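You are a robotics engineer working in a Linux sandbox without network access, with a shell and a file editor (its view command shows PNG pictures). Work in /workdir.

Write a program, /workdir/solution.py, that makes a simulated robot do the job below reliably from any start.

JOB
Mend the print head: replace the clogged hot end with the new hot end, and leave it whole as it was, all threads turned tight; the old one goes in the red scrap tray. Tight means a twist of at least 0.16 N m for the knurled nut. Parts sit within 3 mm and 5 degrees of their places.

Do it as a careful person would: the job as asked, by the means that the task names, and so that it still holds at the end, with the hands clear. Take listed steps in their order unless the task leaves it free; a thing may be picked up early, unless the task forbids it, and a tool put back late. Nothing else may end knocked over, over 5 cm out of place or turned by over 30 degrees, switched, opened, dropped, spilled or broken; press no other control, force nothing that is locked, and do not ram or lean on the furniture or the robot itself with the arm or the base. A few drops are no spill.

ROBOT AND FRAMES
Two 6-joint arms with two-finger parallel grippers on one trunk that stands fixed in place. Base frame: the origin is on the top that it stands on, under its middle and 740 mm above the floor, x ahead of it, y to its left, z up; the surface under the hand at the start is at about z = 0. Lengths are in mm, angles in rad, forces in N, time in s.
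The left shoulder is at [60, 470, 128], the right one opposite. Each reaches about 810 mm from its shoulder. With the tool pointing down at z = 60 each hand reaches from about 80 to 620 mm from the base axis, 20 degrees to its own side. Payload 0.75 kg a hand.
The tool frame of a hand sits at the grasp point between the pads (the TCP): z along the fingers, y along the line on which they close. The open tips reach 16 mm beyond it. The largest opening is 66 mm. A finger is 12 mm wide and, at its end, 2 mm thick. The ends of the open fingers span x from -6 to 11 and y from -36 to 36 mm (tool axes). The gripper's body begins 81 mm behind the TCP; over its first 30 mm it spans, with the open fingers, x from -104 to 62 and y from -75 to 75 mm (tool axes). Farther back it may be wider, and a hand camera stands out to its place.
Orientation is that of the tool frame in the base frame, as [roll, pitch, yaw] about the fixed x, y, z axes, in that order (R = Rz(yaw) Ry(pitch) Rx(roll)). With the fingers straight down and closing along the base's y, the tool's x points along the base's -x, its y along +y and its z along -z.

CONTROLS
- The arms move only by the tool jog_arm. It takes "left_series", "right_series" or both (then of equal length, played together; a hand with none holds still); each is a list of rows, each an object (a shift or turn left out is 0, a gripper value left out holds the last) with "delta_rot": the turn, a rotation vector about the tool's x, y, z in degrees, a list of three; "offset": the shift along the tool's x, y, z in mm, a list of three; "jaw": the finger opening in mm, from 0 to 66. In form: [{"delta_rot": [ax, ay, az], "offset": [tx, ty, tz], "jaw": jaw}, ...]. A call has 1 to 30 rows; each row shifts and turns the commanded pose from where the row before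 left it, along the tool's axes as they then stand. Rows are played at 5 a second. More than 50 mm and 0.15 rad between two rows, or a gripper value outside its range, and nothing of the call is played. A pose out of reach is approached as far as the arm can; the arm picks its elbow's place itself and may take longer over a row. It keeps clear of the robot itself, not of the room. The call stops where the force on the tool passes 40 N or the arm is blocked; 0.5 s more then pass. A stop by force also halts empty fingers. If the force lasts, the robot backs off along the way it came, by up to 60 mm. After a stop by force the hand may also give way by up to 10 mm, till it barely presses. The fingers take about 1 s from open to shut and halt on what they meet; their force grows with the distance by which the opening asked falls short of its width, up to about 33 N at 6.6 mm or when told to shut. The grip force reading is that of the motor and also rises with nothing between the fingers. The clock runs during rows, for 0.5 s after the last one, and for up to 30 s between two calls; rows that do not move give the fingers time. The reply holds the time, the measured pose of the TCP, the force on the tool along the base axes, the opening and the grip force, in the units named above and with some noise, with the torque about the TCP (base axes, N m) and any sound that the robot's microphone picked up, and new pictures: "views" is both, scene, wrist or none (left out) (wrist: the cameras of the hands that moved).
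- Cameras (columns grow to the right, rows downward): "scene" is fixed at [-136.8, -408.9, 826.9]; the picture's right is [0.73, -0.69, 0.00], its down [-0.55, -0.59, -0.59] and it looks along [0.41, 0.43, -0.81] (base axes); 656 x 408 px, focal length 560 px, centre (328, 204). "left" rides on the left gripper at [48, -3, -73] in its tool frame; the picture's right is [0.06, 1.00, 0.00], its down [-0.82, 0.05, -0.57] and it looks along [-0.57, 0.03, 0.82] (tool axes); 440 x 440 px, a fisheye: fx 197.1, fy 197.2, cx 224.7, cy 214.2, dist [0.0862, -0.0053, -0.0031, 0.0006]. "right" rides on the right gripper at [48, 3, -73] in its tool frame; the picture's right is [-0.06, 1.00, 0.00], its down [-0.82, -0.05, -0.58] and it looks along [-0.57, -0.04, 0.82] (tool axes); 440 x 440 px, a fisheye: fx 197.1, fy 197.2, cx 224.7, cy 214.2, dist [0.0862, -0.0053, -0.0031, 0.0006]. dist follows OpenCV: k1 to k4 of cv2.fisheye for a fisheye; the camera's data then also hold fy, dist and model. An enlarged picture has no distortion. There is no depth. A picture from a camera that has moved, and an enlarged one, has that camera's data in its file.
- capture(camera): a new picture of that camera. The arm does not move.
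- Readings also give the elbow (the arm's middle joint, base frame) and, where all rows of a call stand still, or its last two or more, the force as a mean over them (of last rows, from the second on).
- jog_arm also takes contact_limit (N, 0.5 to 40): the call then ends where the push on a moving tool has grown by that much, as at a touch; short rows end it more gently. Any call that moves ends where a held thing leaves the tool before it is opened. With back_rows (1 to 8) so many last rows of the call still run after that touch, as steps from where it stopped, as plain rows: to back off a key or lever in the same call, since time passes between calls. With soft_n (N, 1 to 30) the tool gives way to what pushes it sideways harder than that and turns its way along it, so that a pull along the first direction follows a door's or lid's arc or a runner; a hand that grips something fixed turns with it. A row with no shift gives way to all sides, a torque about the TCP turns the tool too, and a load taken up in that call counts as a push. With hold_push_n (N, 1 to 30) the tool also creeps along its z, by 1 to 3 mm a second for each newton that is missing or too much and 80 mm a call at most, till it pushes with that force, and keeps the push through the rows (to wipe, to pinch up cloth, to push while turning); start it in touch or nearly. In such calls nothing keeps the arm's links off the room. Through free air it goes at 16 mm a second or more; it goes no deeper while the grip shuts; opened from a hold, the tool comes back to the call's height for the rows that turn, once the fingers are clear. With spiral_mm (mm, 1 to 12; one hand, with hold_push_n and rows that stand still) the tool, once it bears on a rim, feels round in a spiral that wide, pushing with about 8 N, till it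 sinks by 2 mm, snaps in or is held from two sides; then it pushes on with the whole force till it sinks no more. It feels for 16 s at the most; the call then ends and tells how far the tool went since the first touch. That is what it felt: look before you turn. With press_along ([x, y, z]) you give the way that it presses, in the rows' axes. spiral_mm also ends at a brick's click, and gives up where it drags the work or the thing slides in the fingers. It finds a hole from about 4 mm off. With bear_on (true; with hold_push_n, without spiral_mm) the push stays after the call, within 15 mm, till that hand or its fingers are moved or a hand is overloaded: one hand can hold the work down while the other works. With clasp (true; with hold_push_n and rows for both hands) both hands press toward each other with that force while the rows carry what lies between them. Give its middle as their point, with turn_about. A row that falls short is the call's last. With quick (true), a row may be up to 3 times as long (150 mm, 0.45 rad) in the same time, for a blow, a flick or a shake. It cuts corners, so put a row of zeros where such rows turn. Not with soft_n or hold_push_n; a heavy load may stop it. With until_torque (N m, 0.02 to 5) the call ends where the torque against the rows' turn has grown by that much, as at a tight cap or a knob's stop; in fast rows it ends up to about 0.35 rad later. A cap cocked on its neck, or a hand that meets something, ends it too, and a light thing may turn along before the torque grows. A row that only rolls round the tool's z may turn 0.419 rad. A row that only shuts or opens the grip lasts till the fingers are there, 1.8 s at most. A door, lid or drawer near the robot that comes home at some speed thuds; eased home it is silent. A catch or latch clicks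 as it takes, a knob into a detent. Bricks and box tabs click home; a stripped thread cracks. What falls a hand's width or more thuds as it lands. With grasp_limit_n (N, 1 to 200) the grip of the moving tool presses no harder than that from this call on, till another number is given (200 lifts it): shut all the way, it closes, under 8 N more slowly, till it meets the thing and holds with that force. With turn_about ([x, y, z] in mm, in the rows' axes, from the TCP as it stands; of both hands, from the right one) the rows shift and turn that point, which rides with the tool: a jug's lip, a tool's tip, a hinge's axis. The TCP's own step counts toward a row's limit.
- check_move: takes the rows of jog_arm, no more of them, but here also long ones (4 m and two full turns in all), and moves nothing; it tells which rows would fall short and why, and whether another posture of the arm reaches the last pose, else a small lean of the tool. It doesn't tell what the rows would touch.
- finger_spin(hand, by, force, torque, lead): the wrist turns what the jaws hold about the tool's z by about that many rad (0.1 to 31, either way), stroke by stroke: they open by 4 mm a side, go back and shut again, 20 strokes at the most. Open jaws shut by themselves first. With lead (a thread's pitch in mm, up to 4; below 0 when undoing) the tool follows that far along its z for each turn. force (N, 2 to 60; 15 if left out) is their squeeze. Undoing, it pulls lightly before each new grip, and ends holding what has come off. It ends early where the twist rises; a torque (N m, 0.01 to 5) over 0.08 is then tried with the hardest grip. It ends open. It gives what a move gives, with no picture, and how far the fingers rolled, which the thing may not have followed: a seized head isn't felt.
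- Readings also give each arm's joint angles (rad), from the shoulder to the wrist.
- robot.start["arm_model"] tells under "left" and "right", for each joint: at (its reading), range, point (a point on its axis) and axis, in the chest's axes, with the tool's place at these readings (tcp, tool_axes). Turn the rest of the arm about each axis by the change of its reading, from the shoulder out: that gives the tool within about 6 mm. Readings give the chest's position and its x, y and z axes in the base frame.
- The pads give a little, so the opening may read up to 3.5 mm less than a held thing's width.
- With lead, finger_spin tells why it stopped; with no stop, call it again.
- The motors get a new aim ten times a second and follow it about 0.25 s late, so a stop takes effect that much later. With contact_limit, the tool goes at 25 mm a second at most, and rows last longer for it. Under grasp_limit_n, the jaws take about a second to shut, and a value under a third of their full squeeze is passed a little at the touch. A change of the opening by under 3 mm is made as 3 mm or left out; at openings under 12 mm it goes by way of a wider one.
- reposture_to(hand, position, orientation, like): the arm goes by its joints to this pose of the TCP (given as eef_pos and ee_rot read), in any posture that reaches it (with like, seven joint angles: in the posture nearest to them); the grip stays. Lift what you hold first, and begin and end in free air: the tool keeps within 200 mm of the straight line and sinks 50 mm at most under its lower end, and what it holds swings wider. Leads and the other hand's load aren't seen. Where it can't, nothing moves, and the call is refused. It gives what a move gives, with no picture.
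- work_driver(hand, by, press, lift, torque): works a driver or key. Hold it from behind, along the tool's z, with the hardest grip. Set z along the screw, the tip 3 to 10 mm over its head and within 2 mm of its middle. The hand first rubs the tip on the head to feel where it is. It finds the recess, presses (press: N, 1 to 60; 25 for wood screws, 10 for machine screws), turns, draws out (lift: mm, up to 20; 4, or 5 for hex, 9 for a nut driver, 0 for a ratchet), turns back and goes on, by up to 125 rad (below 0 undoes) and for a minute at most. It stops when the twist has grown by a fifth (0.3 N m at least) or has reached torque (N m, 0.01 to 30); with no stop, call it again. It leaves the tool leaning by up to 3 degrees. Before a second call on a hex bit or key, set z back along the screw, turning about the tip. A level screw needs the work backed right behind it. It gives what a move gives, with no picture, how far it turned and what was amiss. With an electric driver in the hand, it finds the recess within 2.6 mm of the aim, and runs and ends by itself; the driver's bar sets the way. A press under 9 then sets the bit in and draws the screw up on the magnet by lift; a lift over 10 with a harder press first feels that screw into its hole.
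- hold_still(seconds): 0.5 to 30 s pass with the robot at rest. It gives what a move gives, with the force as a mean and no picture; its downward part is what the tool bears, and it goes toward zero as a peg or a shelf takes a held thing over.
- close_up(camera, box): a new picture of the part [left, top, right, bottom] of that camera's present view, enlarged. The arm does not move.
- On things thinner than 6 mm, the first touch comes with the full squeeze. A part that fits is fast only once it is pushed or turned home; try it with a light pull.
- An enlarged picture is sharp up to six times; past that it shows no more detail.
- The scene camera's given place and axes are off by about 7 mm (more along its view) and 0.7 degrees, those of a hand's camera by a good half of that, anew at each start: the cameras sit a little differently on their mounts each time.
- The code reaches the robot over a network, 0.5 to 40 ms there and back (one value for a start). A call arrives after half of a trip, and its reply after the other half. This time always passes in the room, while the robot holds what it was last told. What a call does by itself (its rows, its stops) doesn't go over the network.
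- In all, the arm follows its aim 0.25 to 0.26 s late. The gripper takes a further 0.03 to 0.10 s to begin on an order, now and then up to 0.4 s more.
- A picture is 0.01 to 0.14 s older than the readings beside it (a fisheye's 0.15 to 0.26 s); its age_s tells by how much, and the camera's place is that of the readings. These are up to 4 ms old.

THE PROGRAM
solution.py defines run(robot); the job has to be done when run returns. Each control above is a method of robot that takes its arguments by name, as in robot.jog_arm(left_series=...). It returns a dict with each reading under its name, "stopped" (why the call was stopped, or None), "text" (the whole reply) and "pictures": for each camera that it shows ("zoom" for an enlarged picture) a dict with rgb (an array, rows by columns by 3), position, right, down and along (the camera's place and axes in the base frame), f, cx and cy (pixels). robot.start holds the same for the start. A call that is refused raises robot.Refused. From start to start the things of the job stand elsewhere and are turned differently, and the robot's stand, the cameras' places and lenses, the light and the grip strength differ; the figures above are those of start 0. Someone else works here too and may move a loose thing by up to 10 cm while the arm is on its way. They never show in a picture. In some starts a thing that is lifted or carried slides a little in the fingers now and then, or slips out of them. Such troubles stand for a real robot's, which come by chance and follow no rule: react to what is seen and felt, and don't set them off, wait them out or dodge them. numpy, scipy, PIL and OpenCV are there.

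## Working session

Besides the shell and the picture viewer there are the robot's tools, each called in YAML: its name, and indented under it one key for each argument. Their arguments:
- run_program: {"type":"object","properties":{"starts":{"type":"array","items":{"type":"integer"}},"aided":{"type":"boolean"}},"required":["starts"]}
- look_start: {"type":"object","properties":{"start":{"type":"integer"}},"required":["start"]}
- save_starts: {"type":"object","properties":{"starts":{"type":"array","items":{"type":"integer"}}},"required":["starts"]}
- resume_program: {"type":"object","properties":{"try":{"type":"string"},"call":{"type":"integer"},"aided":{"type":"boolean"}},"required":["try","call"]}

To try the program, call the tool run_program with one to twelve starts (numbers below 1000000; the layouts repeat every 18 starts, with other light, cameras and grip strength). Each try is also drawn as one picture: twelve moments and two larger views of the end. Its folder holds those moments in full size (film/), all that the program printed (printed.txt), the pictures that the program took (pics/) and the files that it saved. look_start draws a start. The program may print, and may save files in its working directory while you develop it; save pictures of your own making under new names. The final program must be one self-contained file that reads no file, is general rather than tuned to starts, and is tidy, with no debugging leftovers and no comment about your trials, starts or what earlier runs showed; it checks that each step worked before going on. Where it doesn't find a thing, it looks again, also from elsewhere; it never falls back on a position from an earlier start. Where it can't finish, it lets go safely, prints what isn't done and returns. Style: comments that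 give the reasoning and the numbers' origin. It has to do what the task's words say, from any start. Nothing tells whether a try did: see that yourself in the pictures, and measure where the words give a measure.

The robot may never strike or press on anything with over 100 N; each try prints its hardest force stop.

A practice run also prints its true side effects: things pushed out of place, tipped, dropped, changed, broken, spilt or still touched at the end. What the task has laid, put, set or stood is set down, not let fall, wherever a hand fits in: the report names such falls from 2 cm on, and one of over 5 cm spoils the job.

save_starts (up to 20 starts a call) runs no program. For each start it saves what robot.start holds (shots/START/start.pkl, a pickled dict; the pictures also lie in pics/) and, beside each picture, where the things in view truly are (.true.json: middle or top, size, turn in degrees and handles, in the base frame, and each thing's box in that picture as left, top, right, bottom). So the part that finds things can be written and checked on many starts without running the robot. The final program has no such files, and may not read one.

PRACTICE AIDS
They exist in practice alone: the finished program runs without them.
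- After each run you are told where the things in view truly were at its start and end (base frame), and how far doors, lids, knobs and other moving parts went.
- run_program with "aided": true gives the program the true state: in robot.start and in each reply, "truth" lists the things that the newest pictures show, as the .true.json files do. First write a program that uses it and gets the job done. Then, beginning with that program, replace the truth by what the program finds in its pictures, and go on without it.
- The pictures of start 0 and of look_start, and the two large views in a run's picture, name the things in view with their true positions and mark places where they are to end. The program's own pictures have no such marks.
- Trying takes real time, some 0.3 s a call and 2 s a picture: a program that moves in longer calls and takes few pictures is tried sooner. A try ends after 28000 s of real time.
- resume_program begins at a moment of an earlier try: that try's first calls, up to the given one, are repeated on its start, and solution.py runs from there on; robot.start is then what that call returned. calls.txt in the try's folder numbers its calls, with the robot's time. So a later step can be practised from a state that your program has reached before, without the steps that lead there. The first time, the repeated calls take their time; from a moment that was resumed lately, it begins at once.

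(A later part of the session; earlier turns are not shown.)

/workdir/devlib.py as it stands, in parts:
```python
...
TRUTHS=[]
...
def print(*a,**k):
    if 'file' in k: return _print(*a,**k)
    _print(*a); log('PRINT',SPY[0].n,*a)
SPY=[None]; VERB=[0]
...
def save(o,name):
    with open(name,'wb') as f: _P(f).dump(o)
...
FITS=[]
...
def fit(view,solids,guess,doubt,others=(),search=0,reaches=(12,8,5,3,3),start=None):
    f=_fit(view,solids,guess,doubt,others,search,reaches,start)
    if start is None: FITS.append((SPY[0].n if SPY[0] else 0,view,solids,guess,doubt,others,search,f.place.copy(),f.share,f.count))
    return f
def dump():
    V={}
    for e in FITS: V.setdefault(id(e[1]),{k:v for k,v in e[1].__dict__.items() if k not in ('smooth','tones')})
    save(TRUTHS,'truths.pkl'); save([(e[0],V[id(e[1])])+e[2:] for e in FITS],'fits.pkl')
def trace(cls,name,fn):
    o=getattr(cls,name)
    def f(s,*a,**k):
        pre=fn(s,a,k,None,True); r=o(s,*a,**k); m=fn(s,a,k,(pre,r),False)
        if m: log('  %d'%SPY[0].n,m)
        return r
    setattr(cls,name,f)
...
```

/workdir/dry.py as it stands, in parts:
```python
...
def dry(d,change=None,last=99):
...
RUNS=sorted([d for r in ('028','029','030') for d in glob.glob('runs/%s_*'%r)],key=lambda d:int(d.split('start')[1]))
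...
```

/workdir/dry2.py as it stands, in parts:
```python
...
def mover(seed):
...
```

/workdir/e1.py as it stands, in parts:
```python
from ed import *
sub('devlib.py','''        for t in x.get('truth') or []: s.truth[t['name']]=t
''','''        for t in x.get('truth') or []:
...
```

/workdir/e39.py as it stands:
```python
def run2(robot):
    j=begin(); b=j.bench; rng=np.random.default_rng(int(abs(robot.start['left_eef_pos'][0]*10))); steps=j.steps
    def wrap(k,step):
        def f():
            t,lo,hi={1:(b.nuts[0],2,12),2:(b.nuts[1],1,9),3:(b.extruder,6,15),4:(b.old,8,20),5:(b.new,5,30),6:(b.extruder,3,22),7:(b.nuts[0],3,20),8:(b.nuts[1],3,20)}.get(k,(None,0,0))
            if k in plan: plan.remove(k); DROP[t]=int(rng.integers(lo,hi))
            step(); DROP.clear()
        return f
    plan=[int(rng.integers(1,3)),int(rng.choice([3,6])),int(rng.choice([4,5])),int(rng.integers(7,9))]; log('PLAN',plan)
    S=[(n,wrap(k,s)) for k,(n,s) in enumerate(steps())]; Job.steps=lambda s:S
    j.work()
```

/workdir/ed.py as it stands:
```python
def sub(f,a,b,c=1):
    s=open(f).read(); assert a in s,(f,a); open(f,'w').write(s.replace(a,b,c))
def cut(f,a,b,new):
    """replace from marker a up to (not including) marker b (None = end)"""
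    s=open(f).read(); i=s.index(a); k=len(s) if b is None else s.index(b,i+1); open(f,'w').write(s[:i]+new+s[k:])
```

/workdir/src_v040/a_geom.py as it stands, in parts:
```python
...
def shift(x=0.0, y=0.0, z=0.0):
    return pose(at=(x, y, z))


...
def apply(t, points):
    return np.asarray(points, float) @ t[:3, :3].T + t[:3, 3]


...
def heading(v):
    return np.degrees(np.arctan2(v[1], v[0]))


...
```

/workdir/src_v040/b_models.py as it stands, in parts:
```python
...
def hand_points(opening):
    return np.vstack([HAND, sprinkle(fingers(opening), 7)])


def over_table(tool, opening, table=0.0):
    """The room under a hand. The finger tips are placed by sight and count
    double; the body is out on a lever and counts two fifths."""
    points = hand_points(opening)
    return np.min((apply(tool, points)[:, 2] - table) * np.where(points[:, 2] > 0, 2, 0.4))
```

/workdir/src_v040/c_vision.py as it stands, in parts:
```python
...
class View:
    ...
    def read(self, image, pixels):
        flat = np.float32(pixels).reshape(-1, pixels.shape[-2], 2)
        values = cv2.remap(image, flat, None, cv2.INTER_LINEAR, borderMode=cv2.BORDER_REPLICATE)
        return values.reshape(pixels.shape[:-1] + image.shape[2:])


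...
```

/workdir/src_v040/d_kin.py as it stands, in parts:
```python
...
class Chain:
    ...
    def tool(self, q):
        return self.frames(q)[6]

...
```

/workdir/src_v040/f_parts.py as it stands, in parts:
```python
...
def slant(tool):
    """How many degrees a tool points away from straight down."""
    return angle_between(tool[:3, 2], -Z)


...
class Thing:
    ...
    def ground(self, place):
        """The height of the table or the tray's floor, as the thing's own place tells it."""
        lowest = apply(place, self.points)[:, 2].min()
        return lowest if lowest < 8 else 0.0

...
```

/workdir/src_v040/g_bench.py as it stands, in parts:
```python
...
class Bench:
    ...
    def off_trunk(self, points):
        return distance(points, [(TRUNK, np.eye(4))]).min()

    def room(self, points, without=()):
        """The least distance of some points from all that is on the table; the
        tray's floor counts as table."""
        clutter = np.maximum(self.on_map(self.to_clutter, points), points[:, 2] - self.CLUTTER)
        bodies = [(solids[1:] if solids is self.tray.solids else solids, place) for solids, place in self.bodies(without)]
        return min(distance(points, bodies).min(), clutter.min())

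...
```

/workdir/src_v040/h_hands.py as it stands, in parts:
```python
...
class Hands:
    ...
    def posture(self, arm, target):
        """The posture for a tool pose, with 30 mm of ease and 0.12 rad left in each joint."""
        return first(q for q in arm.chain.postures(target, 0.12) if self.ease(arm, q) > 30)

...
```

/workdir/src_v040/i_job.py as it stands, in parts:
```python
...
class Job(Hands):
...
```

run_program:
  starts: [15,16,19,21,23,26]
  aided: true

```text
start 15: the program ran to its end; ended at 1465 s after 565 calls; force stops 0; side effects: none; picture: runs/040_start15/film.png
truly, at the start (base frame, mm): new hot end middle [260.0, 76.0, 12.0], turned -35.0 degrees; extruder middle [198.0, -40.0, 94.0], turned -90.0 degrees; knurled nut middle [191.0, -12.0, 116.0], turned -90.0 degrees; knurled nut middle [191.0, -68.0, 116.0], turned -90.0 degrees; scrap top [206.0, -215.0, 4.0], turned -87.0 degrees; print head leaflet middle [415.0, -136.0, 133.0], turned -89.0 degrees; spacer middle [253.0, 218.0, 6.0], turned -99.0 degrees; spacer middle [322.0, 217.0, 6.0], turned -101.0 degrees; crank middle [388.0, 209.0, 16.0], turned -82.0 degrees; planet gear middle [184.0, 221.0, 11.0], turned -72.0 degrees; red scrap tray middle [206.0, -215.0, 16.0], turned -87.0 degrees; planet gear middle [252.0, 286.0, 11.0], turned -77.0 degrees; spacer middle [321.0, 284.0, 6.0], turned -92.0 degrees; thumb nut middle [387.0, 280.0, 8.0], turned -90.0 degrees; planet gear middle [189.0, 287.0, 11.0], turned -115.0 degrees; brass bush middle [253.0, 350.0, 11.0], turned -109.0 degrees
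truly, at the end (base frame, mm): new hot end middle [191.0, -40.0, 55.0], turned 7.0 degrees; extruder middle [-66.0, -139.0, 18.0], turned -85.0 degrees; knurled nut middle [248.0, -350.0, 8.0], turned -41.0 degrees; knurled nut middle [93.0, 56.0, 8.0], turned -41.0 degrees; clogged hot end middle [209.0, -220.0, 16.0], turned 0.0 degrees; scrap top [206.0, -215.0, 4.0], turned -87.0 degrees; sun gear middle [315.0, 415.0, 24.0], turned -72.0 degrees; thumb nut middle [316.0, 350.0, 8.0], turned -90.0 degrees; large bearing middle [388.0, 350.0, 4.0], turned -83.0 degrees; brass bush middle [254.0, 411.0, 11.0], turned -76.0 degrees; brass bush middle [253.0, 350.0, 11.0], turned -109.0 degrees; thumb nut middle [387.0, 280.0, 8.0], turned -90.0 degrees; spacer middle [321.0, 284.0, 6.0], turned -92.0 degrees; gearbox base middle [249.0, 540.0, 32.0], turned -90.0 degrees; planet gear middle [252.0, 286.0, 11.0], turned -77.0 degrees; large bearing middle [185.0, 415.0, 4.0], turned -97.0 degrees
trying again: the knurled nut slipped out of the fingers
trying again: the clogged hot end slipped out of the fingers
trying again: the extruder slipped out of the fingers
trying again: the extruder is not to be seen
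trying again: the extruder is not to be seen
trying again: the extruder is not to be seen
trying again: the extruder is not to be seen
trying again: the extruder is not to be seen
not done: put the extruder back; screw on the first nut; screw on the second nut; check the print head

start 16: the simulator could not run this start; take another

start 19: the program ran to its end; ended at 1170 s after 725 calls; force stops 0; side effects: none; picture: runs/040_start19/film.png
truly, at the start (base frame, mm): new hot end middle [260.0, 49.0, 12.0], turned 128.0 degrees; extruder middle [248.0, -40.0, 94.0], turned -90.0 degrees; knurled nut middle [241.0, -12.0, 116.0], turned -90.0 degrees; knurled nut middle [241.0, -68.0, 116.0], turned -90.0 degrees; scrap top [256.0, -215.0, 4.0], turned -87.0 degrees; red scrap tray middle [256.0, -215.0, 16.0], turned -87.0 degrees; spacer middle [303.0, 218.0, 6.0], turned -99.0 degrees; planet gear middle [234.0, 221.0, 11.0], turned -72.0 degrees; spacer middle [372.0, 217.0, 6.0], turned -101.0 degrees; print head leaflet middle [566.0, -91.0, 133.0], turned -103.0 degrees; crank middle [438.0, 209.0, 16.0], turned -82.0 degrees; planet gear middle [302.0, 286.0, 11.0], turned -77.0 degrees; planet gear middle [239.0, 287.0, 11.0], turned -115.0 degrees; spacer middle [371.0, 284.0, 6.0], turned -92.0 degrees; thumb nut middle [437.0, 280.0, 8.0], turned -90.0 degrees; brass bush middle [303.0, 350.0, 11.0], turned -109.0 degrees
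truly, at the end (base frame, mm): new hot end middle [241.0, -40.0, 55.0], turned -122.0 degrees; extruder middle [248.0, -40.0, 94.0], turned -90.0 degrees; knurled nut middle [241.0, -12.0, 116.0], turned 3.0 degrees; knurled nut middle [241.0, -68.0, 116.0], turned -35.0 degrees; clogged hot end middle [254.0, -207.0, 16.0], turned 150.0 degrees; scrap top [256.0, -215.0, 4.0], turned -87.0 degrees; large bearing middle [438.0, 350.0, 4.0], turned -83.0 degrees; brass bush middle [303.0, 350.0, 11.0], turned -109.0 degrees; thumb nut middle [437.0, 280.0, 8.0], turned -90.0 degrees; spacer middle [371.0, 284.0, 6.0], turned -92.0 degrees; gearbox leaflet middle [624.0, 540.0, 133.0], turned -90.0 degrees; planet gear middle [302.0, 286.0, 11.0], turned -77.0 degrees; large bearing middle [235.0, 415.0, 4.0], turned -97.0 degrees; brass bush middle [237.0, 350.0, 11.0], turned -109.0 degrees; spacer middle [372.0, 217.0, 6.0], turned -101.0 degrees; planet gear middle [239.0, 287.0, 11.0], turned -115.0 degrees
trying again: the knurled nut slipped out of the fingers
trying again: the extruder slipped out of the fingers
trying again: the new hot end slipped out of the fingers
trying again: the knurled nut slipped out of the fingers
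nut tightened to 0.27 N m
nut tightened to 0.25 N m
the print head is mended

start 21: the program ran to its end; ended at 579 s after 335 calls; force stops 0; side effects: hd nut on the floor; picture: runs/040_start21/film.png
truly, at the start (base frame, mm): new hot end middle [286.0, 130.0, 12.0], turned 145.0 degrees; extruder middle [248.0, -40.0, 94.0], turned -90.0 degrees; knurled nut middle [241.0, -12.0, 116.0], turned -90.0 degrees; knurled nut middle [241.0, -68.0, 116.0], turned -90.0 degrees; scrap top [256.0, -215.0, 4.0], turned -87.0 degrees; red scrap tray middle [256.0, -215.0, 16.0], turned -87.0 degrees; print head leaflet middle [460.0, -51.0, 133.0], turned -92.0 degrees; spacer middle [303.0, 218.0, 6.0], turned -99.0 degrees; planet gear middle [234.0, 221.0, 11.0], turned -72.0 degrees; spacer middle [372.0, 217.0, 6.0], turned -101.0 degrees; crank middle [438.0, 209.0, 16.0], turned -82.0 degrees; planet gear middle [302.0, 286.0, 11.0], turned -77.0 degrees; planet gear middle [239.0, 287.0, 11.0], turned -115.0 degrees; spacer middle [371.0, 284.0, 6.0], turned -92.0 degrees; thumb nut middle [437.0, 280.0, 8.0], turned -90.0 degrees; brass bush middle [303.0, 350.0, 11.0], turned -109.0 degrees
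truly, at the end (base frame, mm): new hot end middle [286.0, 130.0, 12.0], turned 145.0 degrees; extruder middle [248.0, -40.0, 94.0], turned -90.0 degrees; knurled nut middle [241.0, -12.0, 116.0], turned -90.0 degrees; scrap top [256.0, -215.0, 4.0], turned -87.0 degrees; brass bush middle [304.0, 411.0, 11.0], turned -76.0 degrees; thumb nut middle [366.0, 350.0, 8.0], turned -90.0 degrees; brass bush middle [303.0, 350.0, 11.0], turned -109.0 degrees; large bearing middle [438.0, 350.0, 4.0], turned -83.0 degrees; large bearing middle [235.0, 415.0, 4.0], turned -97.0 degrees; gearbox base middle [299.0, 540.0, 32.0], turned -90.0 degrees; brass bush middle [237.0, 350.0, 11.0], turned -109.0 degrees; spacer middle [371.0, 284.0, 6.0], turned -92.0 degrees; planet gear middle [302.0, 286.0, 11.0], turned -77.0 degrees; thumb nut middle [437.0, 280.0, 8.0], turned -90.0 degrees; planet gear middle [239.0, 287.0, 11.0], turned -115.0 degrees; spacer middle [372.0, 217.0, 6.0], turned -101.0 degrees
trying again: the knurled nut slipped out of the fingers
trying again: the knurled nut is not to be seen
trying again: the knurled nut is not to be seen
trying again: the knurled nut is not to be seen
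trying again: the knurled nut is not to be seen
trying again: the knurled nut is not to be seen
not done: take off the first nut; take off the second nut; take off the extruder; put the clogged hot end in the tray; fit the new hot end; put the extruder back; screw on the first nut; screw on the second nut; check the print head

start 23: the program ran to its end; ended at 1207 s after 708 calls; force stops 0; side effects: none; picture: runs/040_start23/film.png
truly, at the start (base frame, mm): new hot end middle [299.0, 89.0, 12.0], turned -92.0 degrees; extruder middle [198.0, -90.0, 94.0], turned -90.0 degrees; knurled nut middle [191.0, -62.0, 116.0], turned -90.0 degrees; knurled nut middle [191.0, -118.0, 116.0], turned -90.0 degrees; scrap top [206.0, -265.0, 4.0], turned -87.0 degrees; gearbox leaflet middle [575.0, 490.0, 133.0], turned -90.0 degrees; thumb nut middle [380.0, 362.0, 8.0], turned -90.0 degrees; sun gear middle [315.0, 365.0, 24.0], turned -72.0 degrees; gearbox base middle [249.0, 490.0, 32.0], turned -90.0 degrees; brass bush middle [254.0, 361.0, 11.0], turned -76.0 degrees; large bearing middle [388.0, 300.0, 4.0], turned -83.0 degrees; red scrap tray middle [206.0, -265.0, 16.0], turned -87.0 degrees; thumb nut middle [316.0, 300.0, 8.0], turned -90.0 degrees; print head leaflet middle [487.0, -152.0, 133.0], turned -92.0 degrees; top bridge middle [385.0, 680.0, 4.0], turned -70.0 degrees; brass bush middle [253.0, 300.0, 11.0], turned -109.0 degrees
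truly, at the end (base frame, mm): new hot end middle [191.0, -90.0, 55.0], turned 16.0 degrees; extruder middle [198.0, -90.0, 94.0], turned -90.0 degrees; knurled nut middle [191.0, -62.0, 116.0], turned 95.0 degrees; knurled nut middle [191.0, -118.0, 116.0], turned -12.0 degrees; clogged hot end middle [209.0, -253.0, 16.0], turned 33.0 degrees; scrap top [207.0, -263.0, 4.0], turned -87.0 degrees; sun gear middle [315.0, 365.0, 24.0], turned -72.0 degrees; thumb nut middle [380.0, 362.0, 8.0], turned -90.0 degrees; gearbox leaflet middle [575.0, 490.0, 133.0], turned -90.0 degrees; brass bush middle [254.0, 361.0, 11.0], turned -76.0 degrees; gearbox base middle [249.0, 490.0, 32.0], turned -90.0 degrees; thumb nut middle [316.0, 300.0, 8.0], turned -90.0 degrees; large bearing middle [388.0, 300.0, 4.0], turned -83.0 degrees; brass bush middle [253.0, 300.0, 11.0], turned -109.0 degrees; print head leaflet middle [490.0, -153.0, 133.0], turned -93.0 degrees; large bearing middle [185.0, 365.0, 4.0], turned -97.0 degrees
trying again: the knurled nut slipped out of the fingers
trying again: the extruder slipped out of the fingers
trying again: the clogged hot end slipped out of the fingers
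nut tightened to 0.28 N m
nut tightened to 0.29 N m
the print head is mended

start 26: the program ran to its end; ended at 1278 s after 736 calls; force stops 0; side effects: none; picture: runs/040_start26/film.png
truly, at the start (base frame, mm): new hot end middle [95.0, 92.0, 12.0], turned -8.0 degrees; extruder middle [198.0, -40.0, 94.0], turned -90.0 degrees; knurled nut middle [191.0, -12.0, 116.0], turned -90.0 degrees; knurled nut middle [191.0, -68.0, 116.0], turned -90.0 degrees; scrap top [206.0, -215.0, 4.0], turned -87.0 degrees; print head leaflet middle [399.0, -151.0, 133.0], turned -89.0 degrees; red scrap tray middle [206.0, -215.0, 16.0], turned -87.0 degrees; spacer middle [253.0, 217.0, 6.0], turned -99.0 degrees; spacer middle [322.0, 217.0, 6.0], turned -101.0 degrees; crank middle [388.0, 209.0, 16.0], turned -82.0 degrees; planet gear middle [184.0, 221.0, 11.0], turned -73.0 degrees; planet gear middle [252.0, 286.0, 11.0], turned -77.0 degrees; spacer middle [321.0, 284.0, 6.0], turned -92.0 degrees; thumb nut middle [387.0, 280.0, 8.0], turned -90.0 degrees; planet gear middle [189.0, 287.0, 11.0], turned -115.0 degrees; brass bush middle [253.0, 350.0, 11.0], turned -109.0 degrees
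truly, at the end (base frame, mm): new hot end middle [191.0, -40.0, 55.0], turned -1.0 degrees; extruder middle [198.0, -40.0, 94.0], turned -90.0 degrees; knurled nut middle [191.0, -12.0, 116.0], turned 144.0 degrees; knurled nut middle [191.0, -68.0, 116.0], turned -105.0 degrees; clogged hot end middle [212.0, -206.0, 16.0], turned 14.0 degrees; scrap top [206.0, -215.0, 4.0], turned -87.0 degrees; large bearing middle [388.0, 350.0, 4.0], turned -83.0 degrees; thumb nut middle [316.0, 350.0, 8.0], turned -90.0 degrees; thumb nut middle [387.0, 280.0, 8.0], turned -90.0 degrees; spacer middle [321.0, 284.0, 6.0], turned -92.0 degrees; print head leaflet middle [399.0, -151.0, 133.0], turned -89.0 degrees; planet gear middle [252.0, 286.0, 11.0], turned -77.0 degrees; crank middle [388.0, 209.0, 16.0], turned -82.0 degrees; spacer middle [322.0, 217.0, 6.0], turned -101.0 degrees; planet gear middle [189.0, 287.0, 11.0], turned -115.0 degrees; spacer middle [253.0, 217.0, 6.0], turned -99.0 degrees
trying again: the knurled nut slipped out of the fingers
trying again: the new hot end slipped out of the fingers
trying again: the extruder slipped out of the fingers
nut tightened to 0.25 N m
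trying again: the knurled nut slipped out of the fingers
nut tightened to 0.29 N m
the print head is mended
```

```bash
cd /workdir
cp -r src src_v040; cat v/d3.txt v/d4.txt | grep -c OK; cat v/d3.txt v/d4.txt | grep -v "^[0-9]* OK.*{}$" | cut -c1-300; for s in 15 19 21 23 26; do echo "-- $s"; grep -h "INJECT\|STOP.*force\|MOVED" runs/040_start$s/log.txt | cut -c1-120; done; ls runs/040_start16 runs/040_start16/* | head
```

```text
16
3 FAIL 44s [MOVE scr->[ 169. -207.]] r:k0 r:k0 r:eS0 r:cS74 [there is no free place for the clogged hot end] r:c2 r:n10 r:nS10 [there is no room to grip the extruder] [FAILED put the extruder back] {(3, 'scrap tray'): -1.4}
7 FAIL 133s r:k0 r:k0 [DROP knu q0 [ 88. -51.]] [the knurled nut~] [there is no room to grip the knurled nut] [FAILED take off the second nut] {}
9 FAIL 21s r:k0 r:k0 r:eS0 [DROP ext q2 [ 170. -148.]] [the extruder~] [there is no room to grip the extruder] [FAILED take off the extruder] {}
19 FAIL 21s r:k0 r:k0 [DROP knu q1 [279. -80.]] [the knurled nut~] [there is no room to grip the knurled nut] [FAILED take off the second nut] {}
20 FAIL 25s r:k0 r:k0 r:eS0 [DROP ext q1 [ 338. -239.]] [the extruder~] r:e0 [there is no room to grip the extruder] [FAILED take off the extruder] {}
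28 OK 72s r:k0 r:k0 r:eS0 r:cS74 [DROP clo q0 [ 30. -97.]] [the clogged hot end~] r:c13 l:nS10 r:eS0 r:kS0 r:kS0 {(4, 'head'): 1.3}
30 FAIL 201s r:k0 [DROP knu q0 [331. -99.]] [the knurled nut~] [there is no room to grip the knurled nut] [FAILED take off the first nut] {}
34 FAIL 229s r:k0 r:k0 r:eS0 r:cS74 [DROP clo q0 [ 211. -125.]] [the clogged hot end~] [there is no room to grip the clogged hot end] [FAILED put the clogged hot end in the tray] {}
-- 15
   INJECT 184 knurled nut [ 274. -127.  127.]
   INJECT 266 clogged hot end [193. -48. 245.]
   MOVED 344 new hot end [80.0, 143.0, 12.0] -119.0 [84.0, 144.0, 12.0] -118.0
   INJECT 378 extruder [171. -66. 130.]
-- 19
   INJECT 192 knurled nut [222. -28. 134.]
   INJECT 241 extruder [232. -38. 144.]
   INJECT 314 new hot end [151. 105.  80.]
   INJECT 422 knurled nut [177. -10. 105.]
-- 21
   INJECT 90 knurled nut [222. -63. 136.]
-- 23
   INJECT 83 knurled nut [ 166. -118.  135.]
   INJECT 261 extruder [192. -88. 125.]
   INJECT 356 clogged hot end [191. -86. 167.]
   INJECT 590 knurled nut [194. -58. 117.]
-- 26
   INJECT 98 knurled nut [192. -76. 146.]
   INJECT 343 new hot end [92. 83. 48.]
   INJECT 414 extruder [  86. -198.   89.]
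   INJECT 589 knurled nut [ 257. -303.   73.]
runs/040_start16/ck_s1.pkl
runs/040_start16/ck_s2.pkl
runs/040_start16/ck_s3.pkl
runs/040_start16/ck_s4.pkl
runs/040_start16/ck_s5.pkl
runs/040_start16/ck_s6.pkl
runs/040_start16/ck_s7.pkl
runs/040_start16/ck_s8.pkl
runs/040_start16/log.txt
runs/040_start16/printed.txt
```

```bash
cd /workdir && tail -8 runs/040_start16/log.txt | cut -c1-160; cat runs/040_start16/printed.txt | head; ls -la runs/040_start*/fits.pkl; ps aux | grep dry2 | head -3; wc -l v/d3.txt v/d4.txt; cat v/d4.txt | cut -c1-200; free -m; python3 -c "
import cv2,numpy as np
ims=[cv2.imread('v/f%d.png'%k) for k in (3,7,9,19,20,30)]
cv2.imwrite('v/a.png',np.vstack([np.hstack(ims[:3]),np.hstack(ims[3:])]))"
```

```text
  642 measure knurled nut 0.68 n113 [ 0.2 -0.  -0.7  0.1 -0.1  0. ]
  645 sight True 0.96 n120 [ 0.   0.2 -0.  -0.2 -0.2  0. ]
  646 measure knurled nut 0.74 n151 [-0.7  0.3  0.8 -0.2 -0.2  0. ]
  648 measure knurled nut 0.68 n193 [-0.   0.  -0.5  0.7 -0.4  0. ]
  649 touch-go True miss [ 0.2  1.7  1.1  0.6 -0.1  0.2] F [-0.1 -5.9  3.9]
  651 take right knurled nut w23.5 cost 7.3 at [ 117. -105.   14.]
  652 touch-go True miss [ 0.4  1.1  2.7  0.5 -0.1  0.1] F [ 0.5 -1.5 -4.5]
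  656 grip 0.66 0.66 0.66 0.67 0.67 n157 [ 0.2 -0.   0.2  0.  -0.3 -0. ]
trying again: the knurled nut slipped out of the fingers
trying again: stopped in row 13 (right hand): the held thing left the tool; the commanded pose is now the measured one
trying again: the extruder slipped out of the fingers
trying again: the clogged hot end slipped out of the fingers
nut tightened to 0.26 N m
trying again: the knurled nut slipped out of the fingers
-rw-r--r-- 1 agent agent 101399840 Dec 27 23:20 runs/040_start15/fits.pkl
-rw-r--r-- 1 agent agent  81664346 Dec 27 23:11 runs/040_start19/fits.pkl
-rw-r--r-- 1 agent agent  97676359 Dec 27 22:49 runs/040_start21/fits.pkl
-rw-r--r-- 1 agent agent  67449213 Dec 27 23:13 runs/040_start23/fits.pkl
-rw-r--r-- 1 agent agent  75243455 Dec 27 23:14 runs/040_start26/fits.pkl
agent    20368  0.0  0.0   4320  2640 ?        S    23:29   0:00 grep dry2
  18 v/d3.txt
   5 v/d4.txt
  23 total
40 OK 30s r:k0 r:k0 r:eS0 r:cS74 [DROP clo q0 [ 289. -105.]] [the clogged hot end~] r:c16 l:n14 l:nS10 r:eS0 r:kS0 r:kS0 {}
42 OK 67s r:k0 [DROP knu q2 [ 174. -112.]] [the knurled nut~] r:k40 r:k50 r:kS0 r:k0 r:eS0 r:cS74 l:n14 l:nS10 r:eS0 r:kS0 r:kS0 {}
43 OK 45s r:k0 r:k0 [DROP knu q1 [ 215. -194.]] [the knurled nut~] r:k30 r:k40 r:kS0 r:eS0 r:cS74 r:n6 r:nS18 r:eS0 r:kS0 r:kS0 {}
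44 OK 44s r:k0 r:k0 r:eS0 [DROP ext q0 [ 155. -114.]] [the extruder~] r:e10 r:eS0 r:cS74 r:n6 r:nS10 r:eS0 r:kS0 r:kS0 {}
46 OK 27s r:k0 r:k0 r:eS0 r:cS74 [DROP clo q0 [ 311. -128.]] [the clogged hot end~] r:c10 l:nS10 r:eS0 r:kS0 r:kS0 {}
               total        used        free      shared  buff/cache   available
Mem:            3984         395        3649          13         127        3589
Swap:              0           0           0
```

View /workdir/v/a.png

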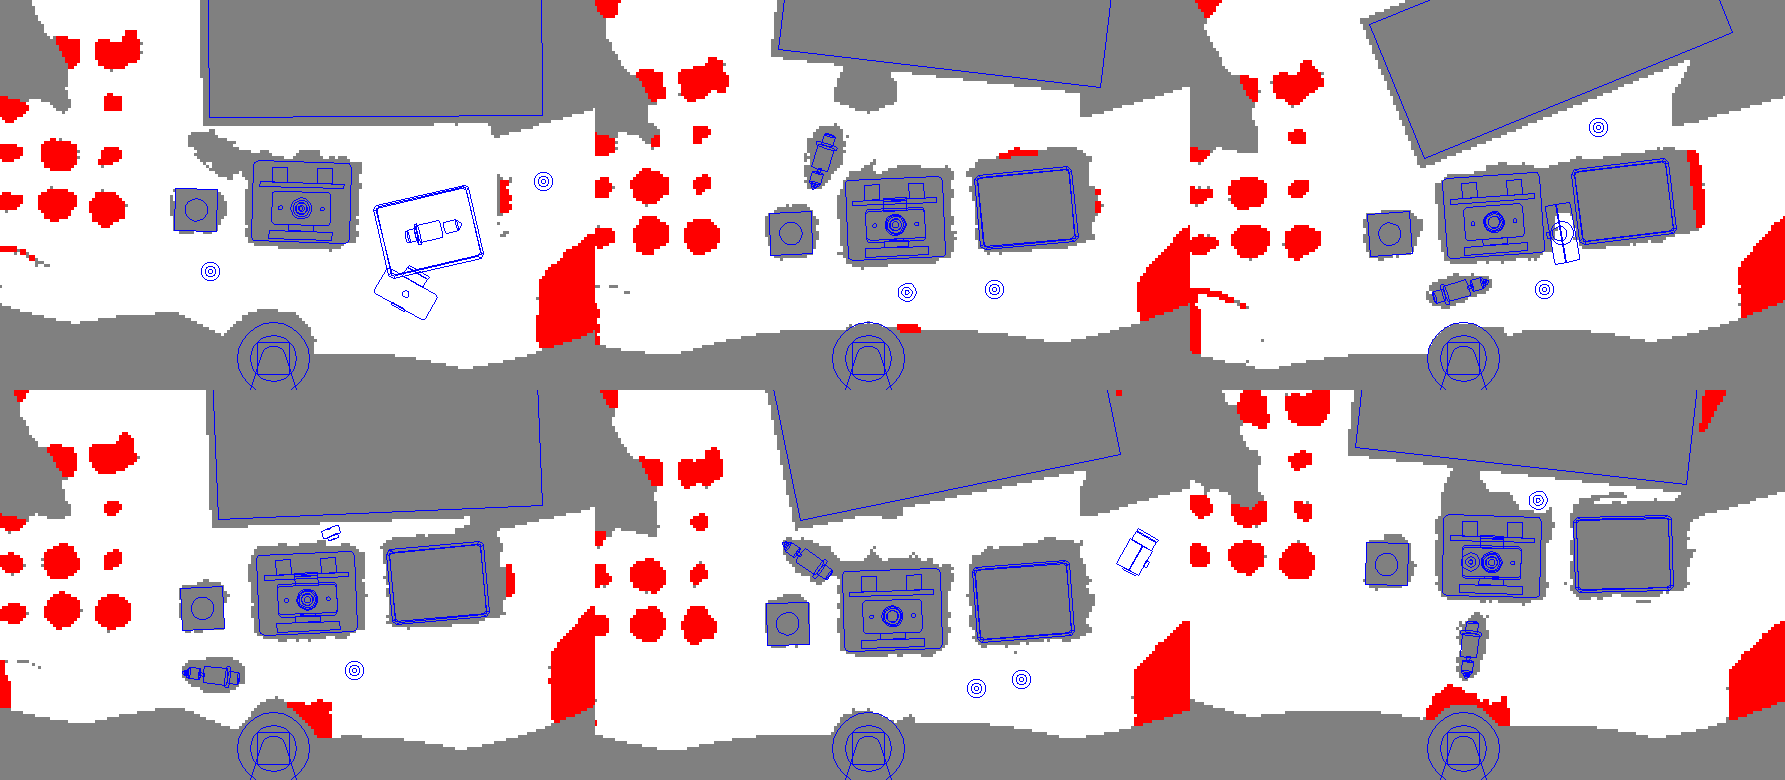

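```bash
cd /workdir && pkill -f dry2.py; python3 - <<'EOF'
from ed import *
sub('devlib.py',"if start is None: FITS.append((SPY[0].n if SPY[0] else 0,view,solids","if not hasattr(view,'lite'): view.lite={k:v for k,v in view.__dict__.items() if k not in ('smooth','tones')}\n    if start is None: FITS.append((SPY[0].n if SPY[0] else 0,view.lite,solids")
cut('devlib.py',"    V={}\n    for e in FITS","def trace(","    save(TRUTHS,'truths.pkl'); save(FITS,'fits.pkl')\n")
EOF
cat > t33.py <<'EOF'
src=open('dry2.py').read().split('for seed in map')[0]; exec(src)
class Stop(BaseException): pass
def wr(s,thing):
    global TH
    if thing is not s.bench.new: TH=thing; raise Stop
    return _wr(s,thing)
_wr=Job.way_round; Job.way_round=wr
for seed in map(int,sys.argv[1:]):
    try: dry(RUNS[(seed//6+seed*5)%18],mover(seed))
    except Stop: pass
    b=J.bench; t=TH; P=t.place; out=[]
    for side,arm in J.arms.items():
        rows=[]
        for g in t.grasps:
            if slant(P@g.tool)>80: continue
            ways=[P@g.tool@shift(z=-k) for k in (0,15,35,70)]; low=over_table(ways[0],g.opening,t.ground(P))
            if low<0: continue
            pts=np.vstack([apply(w,hand_points(g.opening)) for w in ways])
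            rows.append((min(low,b.room(pts,[t]),b.off_trunk(pts)/3),all(J.posture(arm,w) is not None for w in ways[::3]),slant(P@g.tool),heading((P@g.tool)[:3,1]),low,b.room(pts,[t]),b.off_trunk(pts)))
        rows=np.array(sorted(rows,reverse=True)); builtins.print(seed,t.name,P[:3,3],side,len(rows)); builtins.print('  any',rows[0].round(1)); r=rows[rows[:,1]>0]
        if len(r): builtins.print('  reach',r[0].round(1))
EOF
export OMP_NUM_THREADS=1 OPENBLAS_NUM_THREADS=1; (timeout 500 python3 t33.py 7 9 19 > v/d1.txt 2>&1 & timeout 500 python3 t33.py 30 34 > v/d2.txt 2>&1; wait); cat v/d1.txt v/d2.txt
```

```text
7 knurled nut [ 88.11 -51.42   0.  ] right 528
  any [  5.9   0.   40.  175.6   5.9   6.6  18.4]
  reach [  0.7   1.   10.  145.6   9.1   1.4   2.2]
7 knurled nut [ 88.11 -51.42   0.  ] left 528
  any [  5.9   0.   40.  175.6   5.9   6.6  18.4]
  reach [  0.7   1.   10.  145.6   9.1   1.4   2.2]
9 extruder [ 169.86 -148.21   21.  ] right 84
  any [-1.3  1.  60.  99.9  3.  -1.3 35.8]
  reach [-1.3  1.  60.  99.9  3.  -1.3 35.8]
9 extruder [ 169.86 -148.21   21.  ] left 84
  any [-1.3  0.  60.  99.9  3.  -1.3 35.8]
19 knurled nut [279.44 -80.34  12.1 ] right 116
  any [ -1.    1.    0.  -68.4  11.6  -1.  117.7]
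  reach [ -1.    1.    0.  -68.4  11.6  -1.  117.7]
19 knurled nut [279.44 -80.34  12.1 ] left 116
  any [ -1.    0.    0.  -68.4  11.6  -1.  117.7]
  reach [ -8.4   1.   31.5 -68.4   2.7  -8.4 110.6]
30 knurled nut [330.86 -99.45   0.  ] right 528
  any [  0.4   1.   30.  -20.6   6.7   0.4 188.8]
  reach [  0.4   1.   30.  -20.6   6.7   0.4 188.8]
30 knurled nut [330.86 -99.45   0.  ] left 528
  any [  0.4   0.   30.  -20.6   6.7   0.4 188.8]
  reach [ -8.    1.   20.   39.4   8.   -8.  153.7]
34 clogged hot end [ 210.7  -124.69   13.96] right 352
  any [ -1.2   1.    2.2  69.8   9.2  -1.2 113.9]
  reach [ -1.2   1.    2.2  69.8   9.2  -1.2 113.9]
34 clogged hot end [ 210.7  -124.69   13.96] left 352
  any [ -1.2   0.    2.2  69.8   9.2  -1.2 113.9]
  reach [  -1.9    1.    27.5 -113.     0.9   -1.9  109.6]
```

```bash
cd /workdir && ls && wc -l src/*.py && cat mk.sh
```

```text
__pycache__
ba0.py
cams0.pkl
dev.py
dev2.py
devlib.py
dry.py
dry2.py
dryall.sh
e1.py
e32.py
e33.py
e35.py
e37.py
e39.py
ed.py
exp.py
fit1.pkl
fit2.pkl
fit3.pkl
full.py
grid.py
hold
lg.sh
lib0.py
mk.sh
mont.py
paramfit.py
pics
plot.py
runs
shots
show.py
solution.py
src
src_v036
src_v040
start0
t1.py
t10.py
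t11.py
t12.py
t13.py
t14.py
t14b.py
t15.py
t16.py
t17.py
t18.py
t19.py
t2.py
t20.py
t21.py
t22.py
t23.py
t24.py
t25.py
t3.py
t30.py
t31.py
t32.py
t33.py
t4.py
t5.py
t6.py
t7.py
t8.py
t9.py
v
   142 src/a_geom.py
   108 src/b_models.py
   248 src/c_vision.py
    76 src/d_kin.py
   280 src/e_arm.py
   160 src/f_parts.py
   296 src/g_bench.py
   409 src/h_hands.py
   386 src/i_job.py
  2105 total
#!/bin/bash
cd /workdir; cat src/[a-z]_*.py devlib.py "$@" > solution.py; python3 -m py_compile solution.py; date
```

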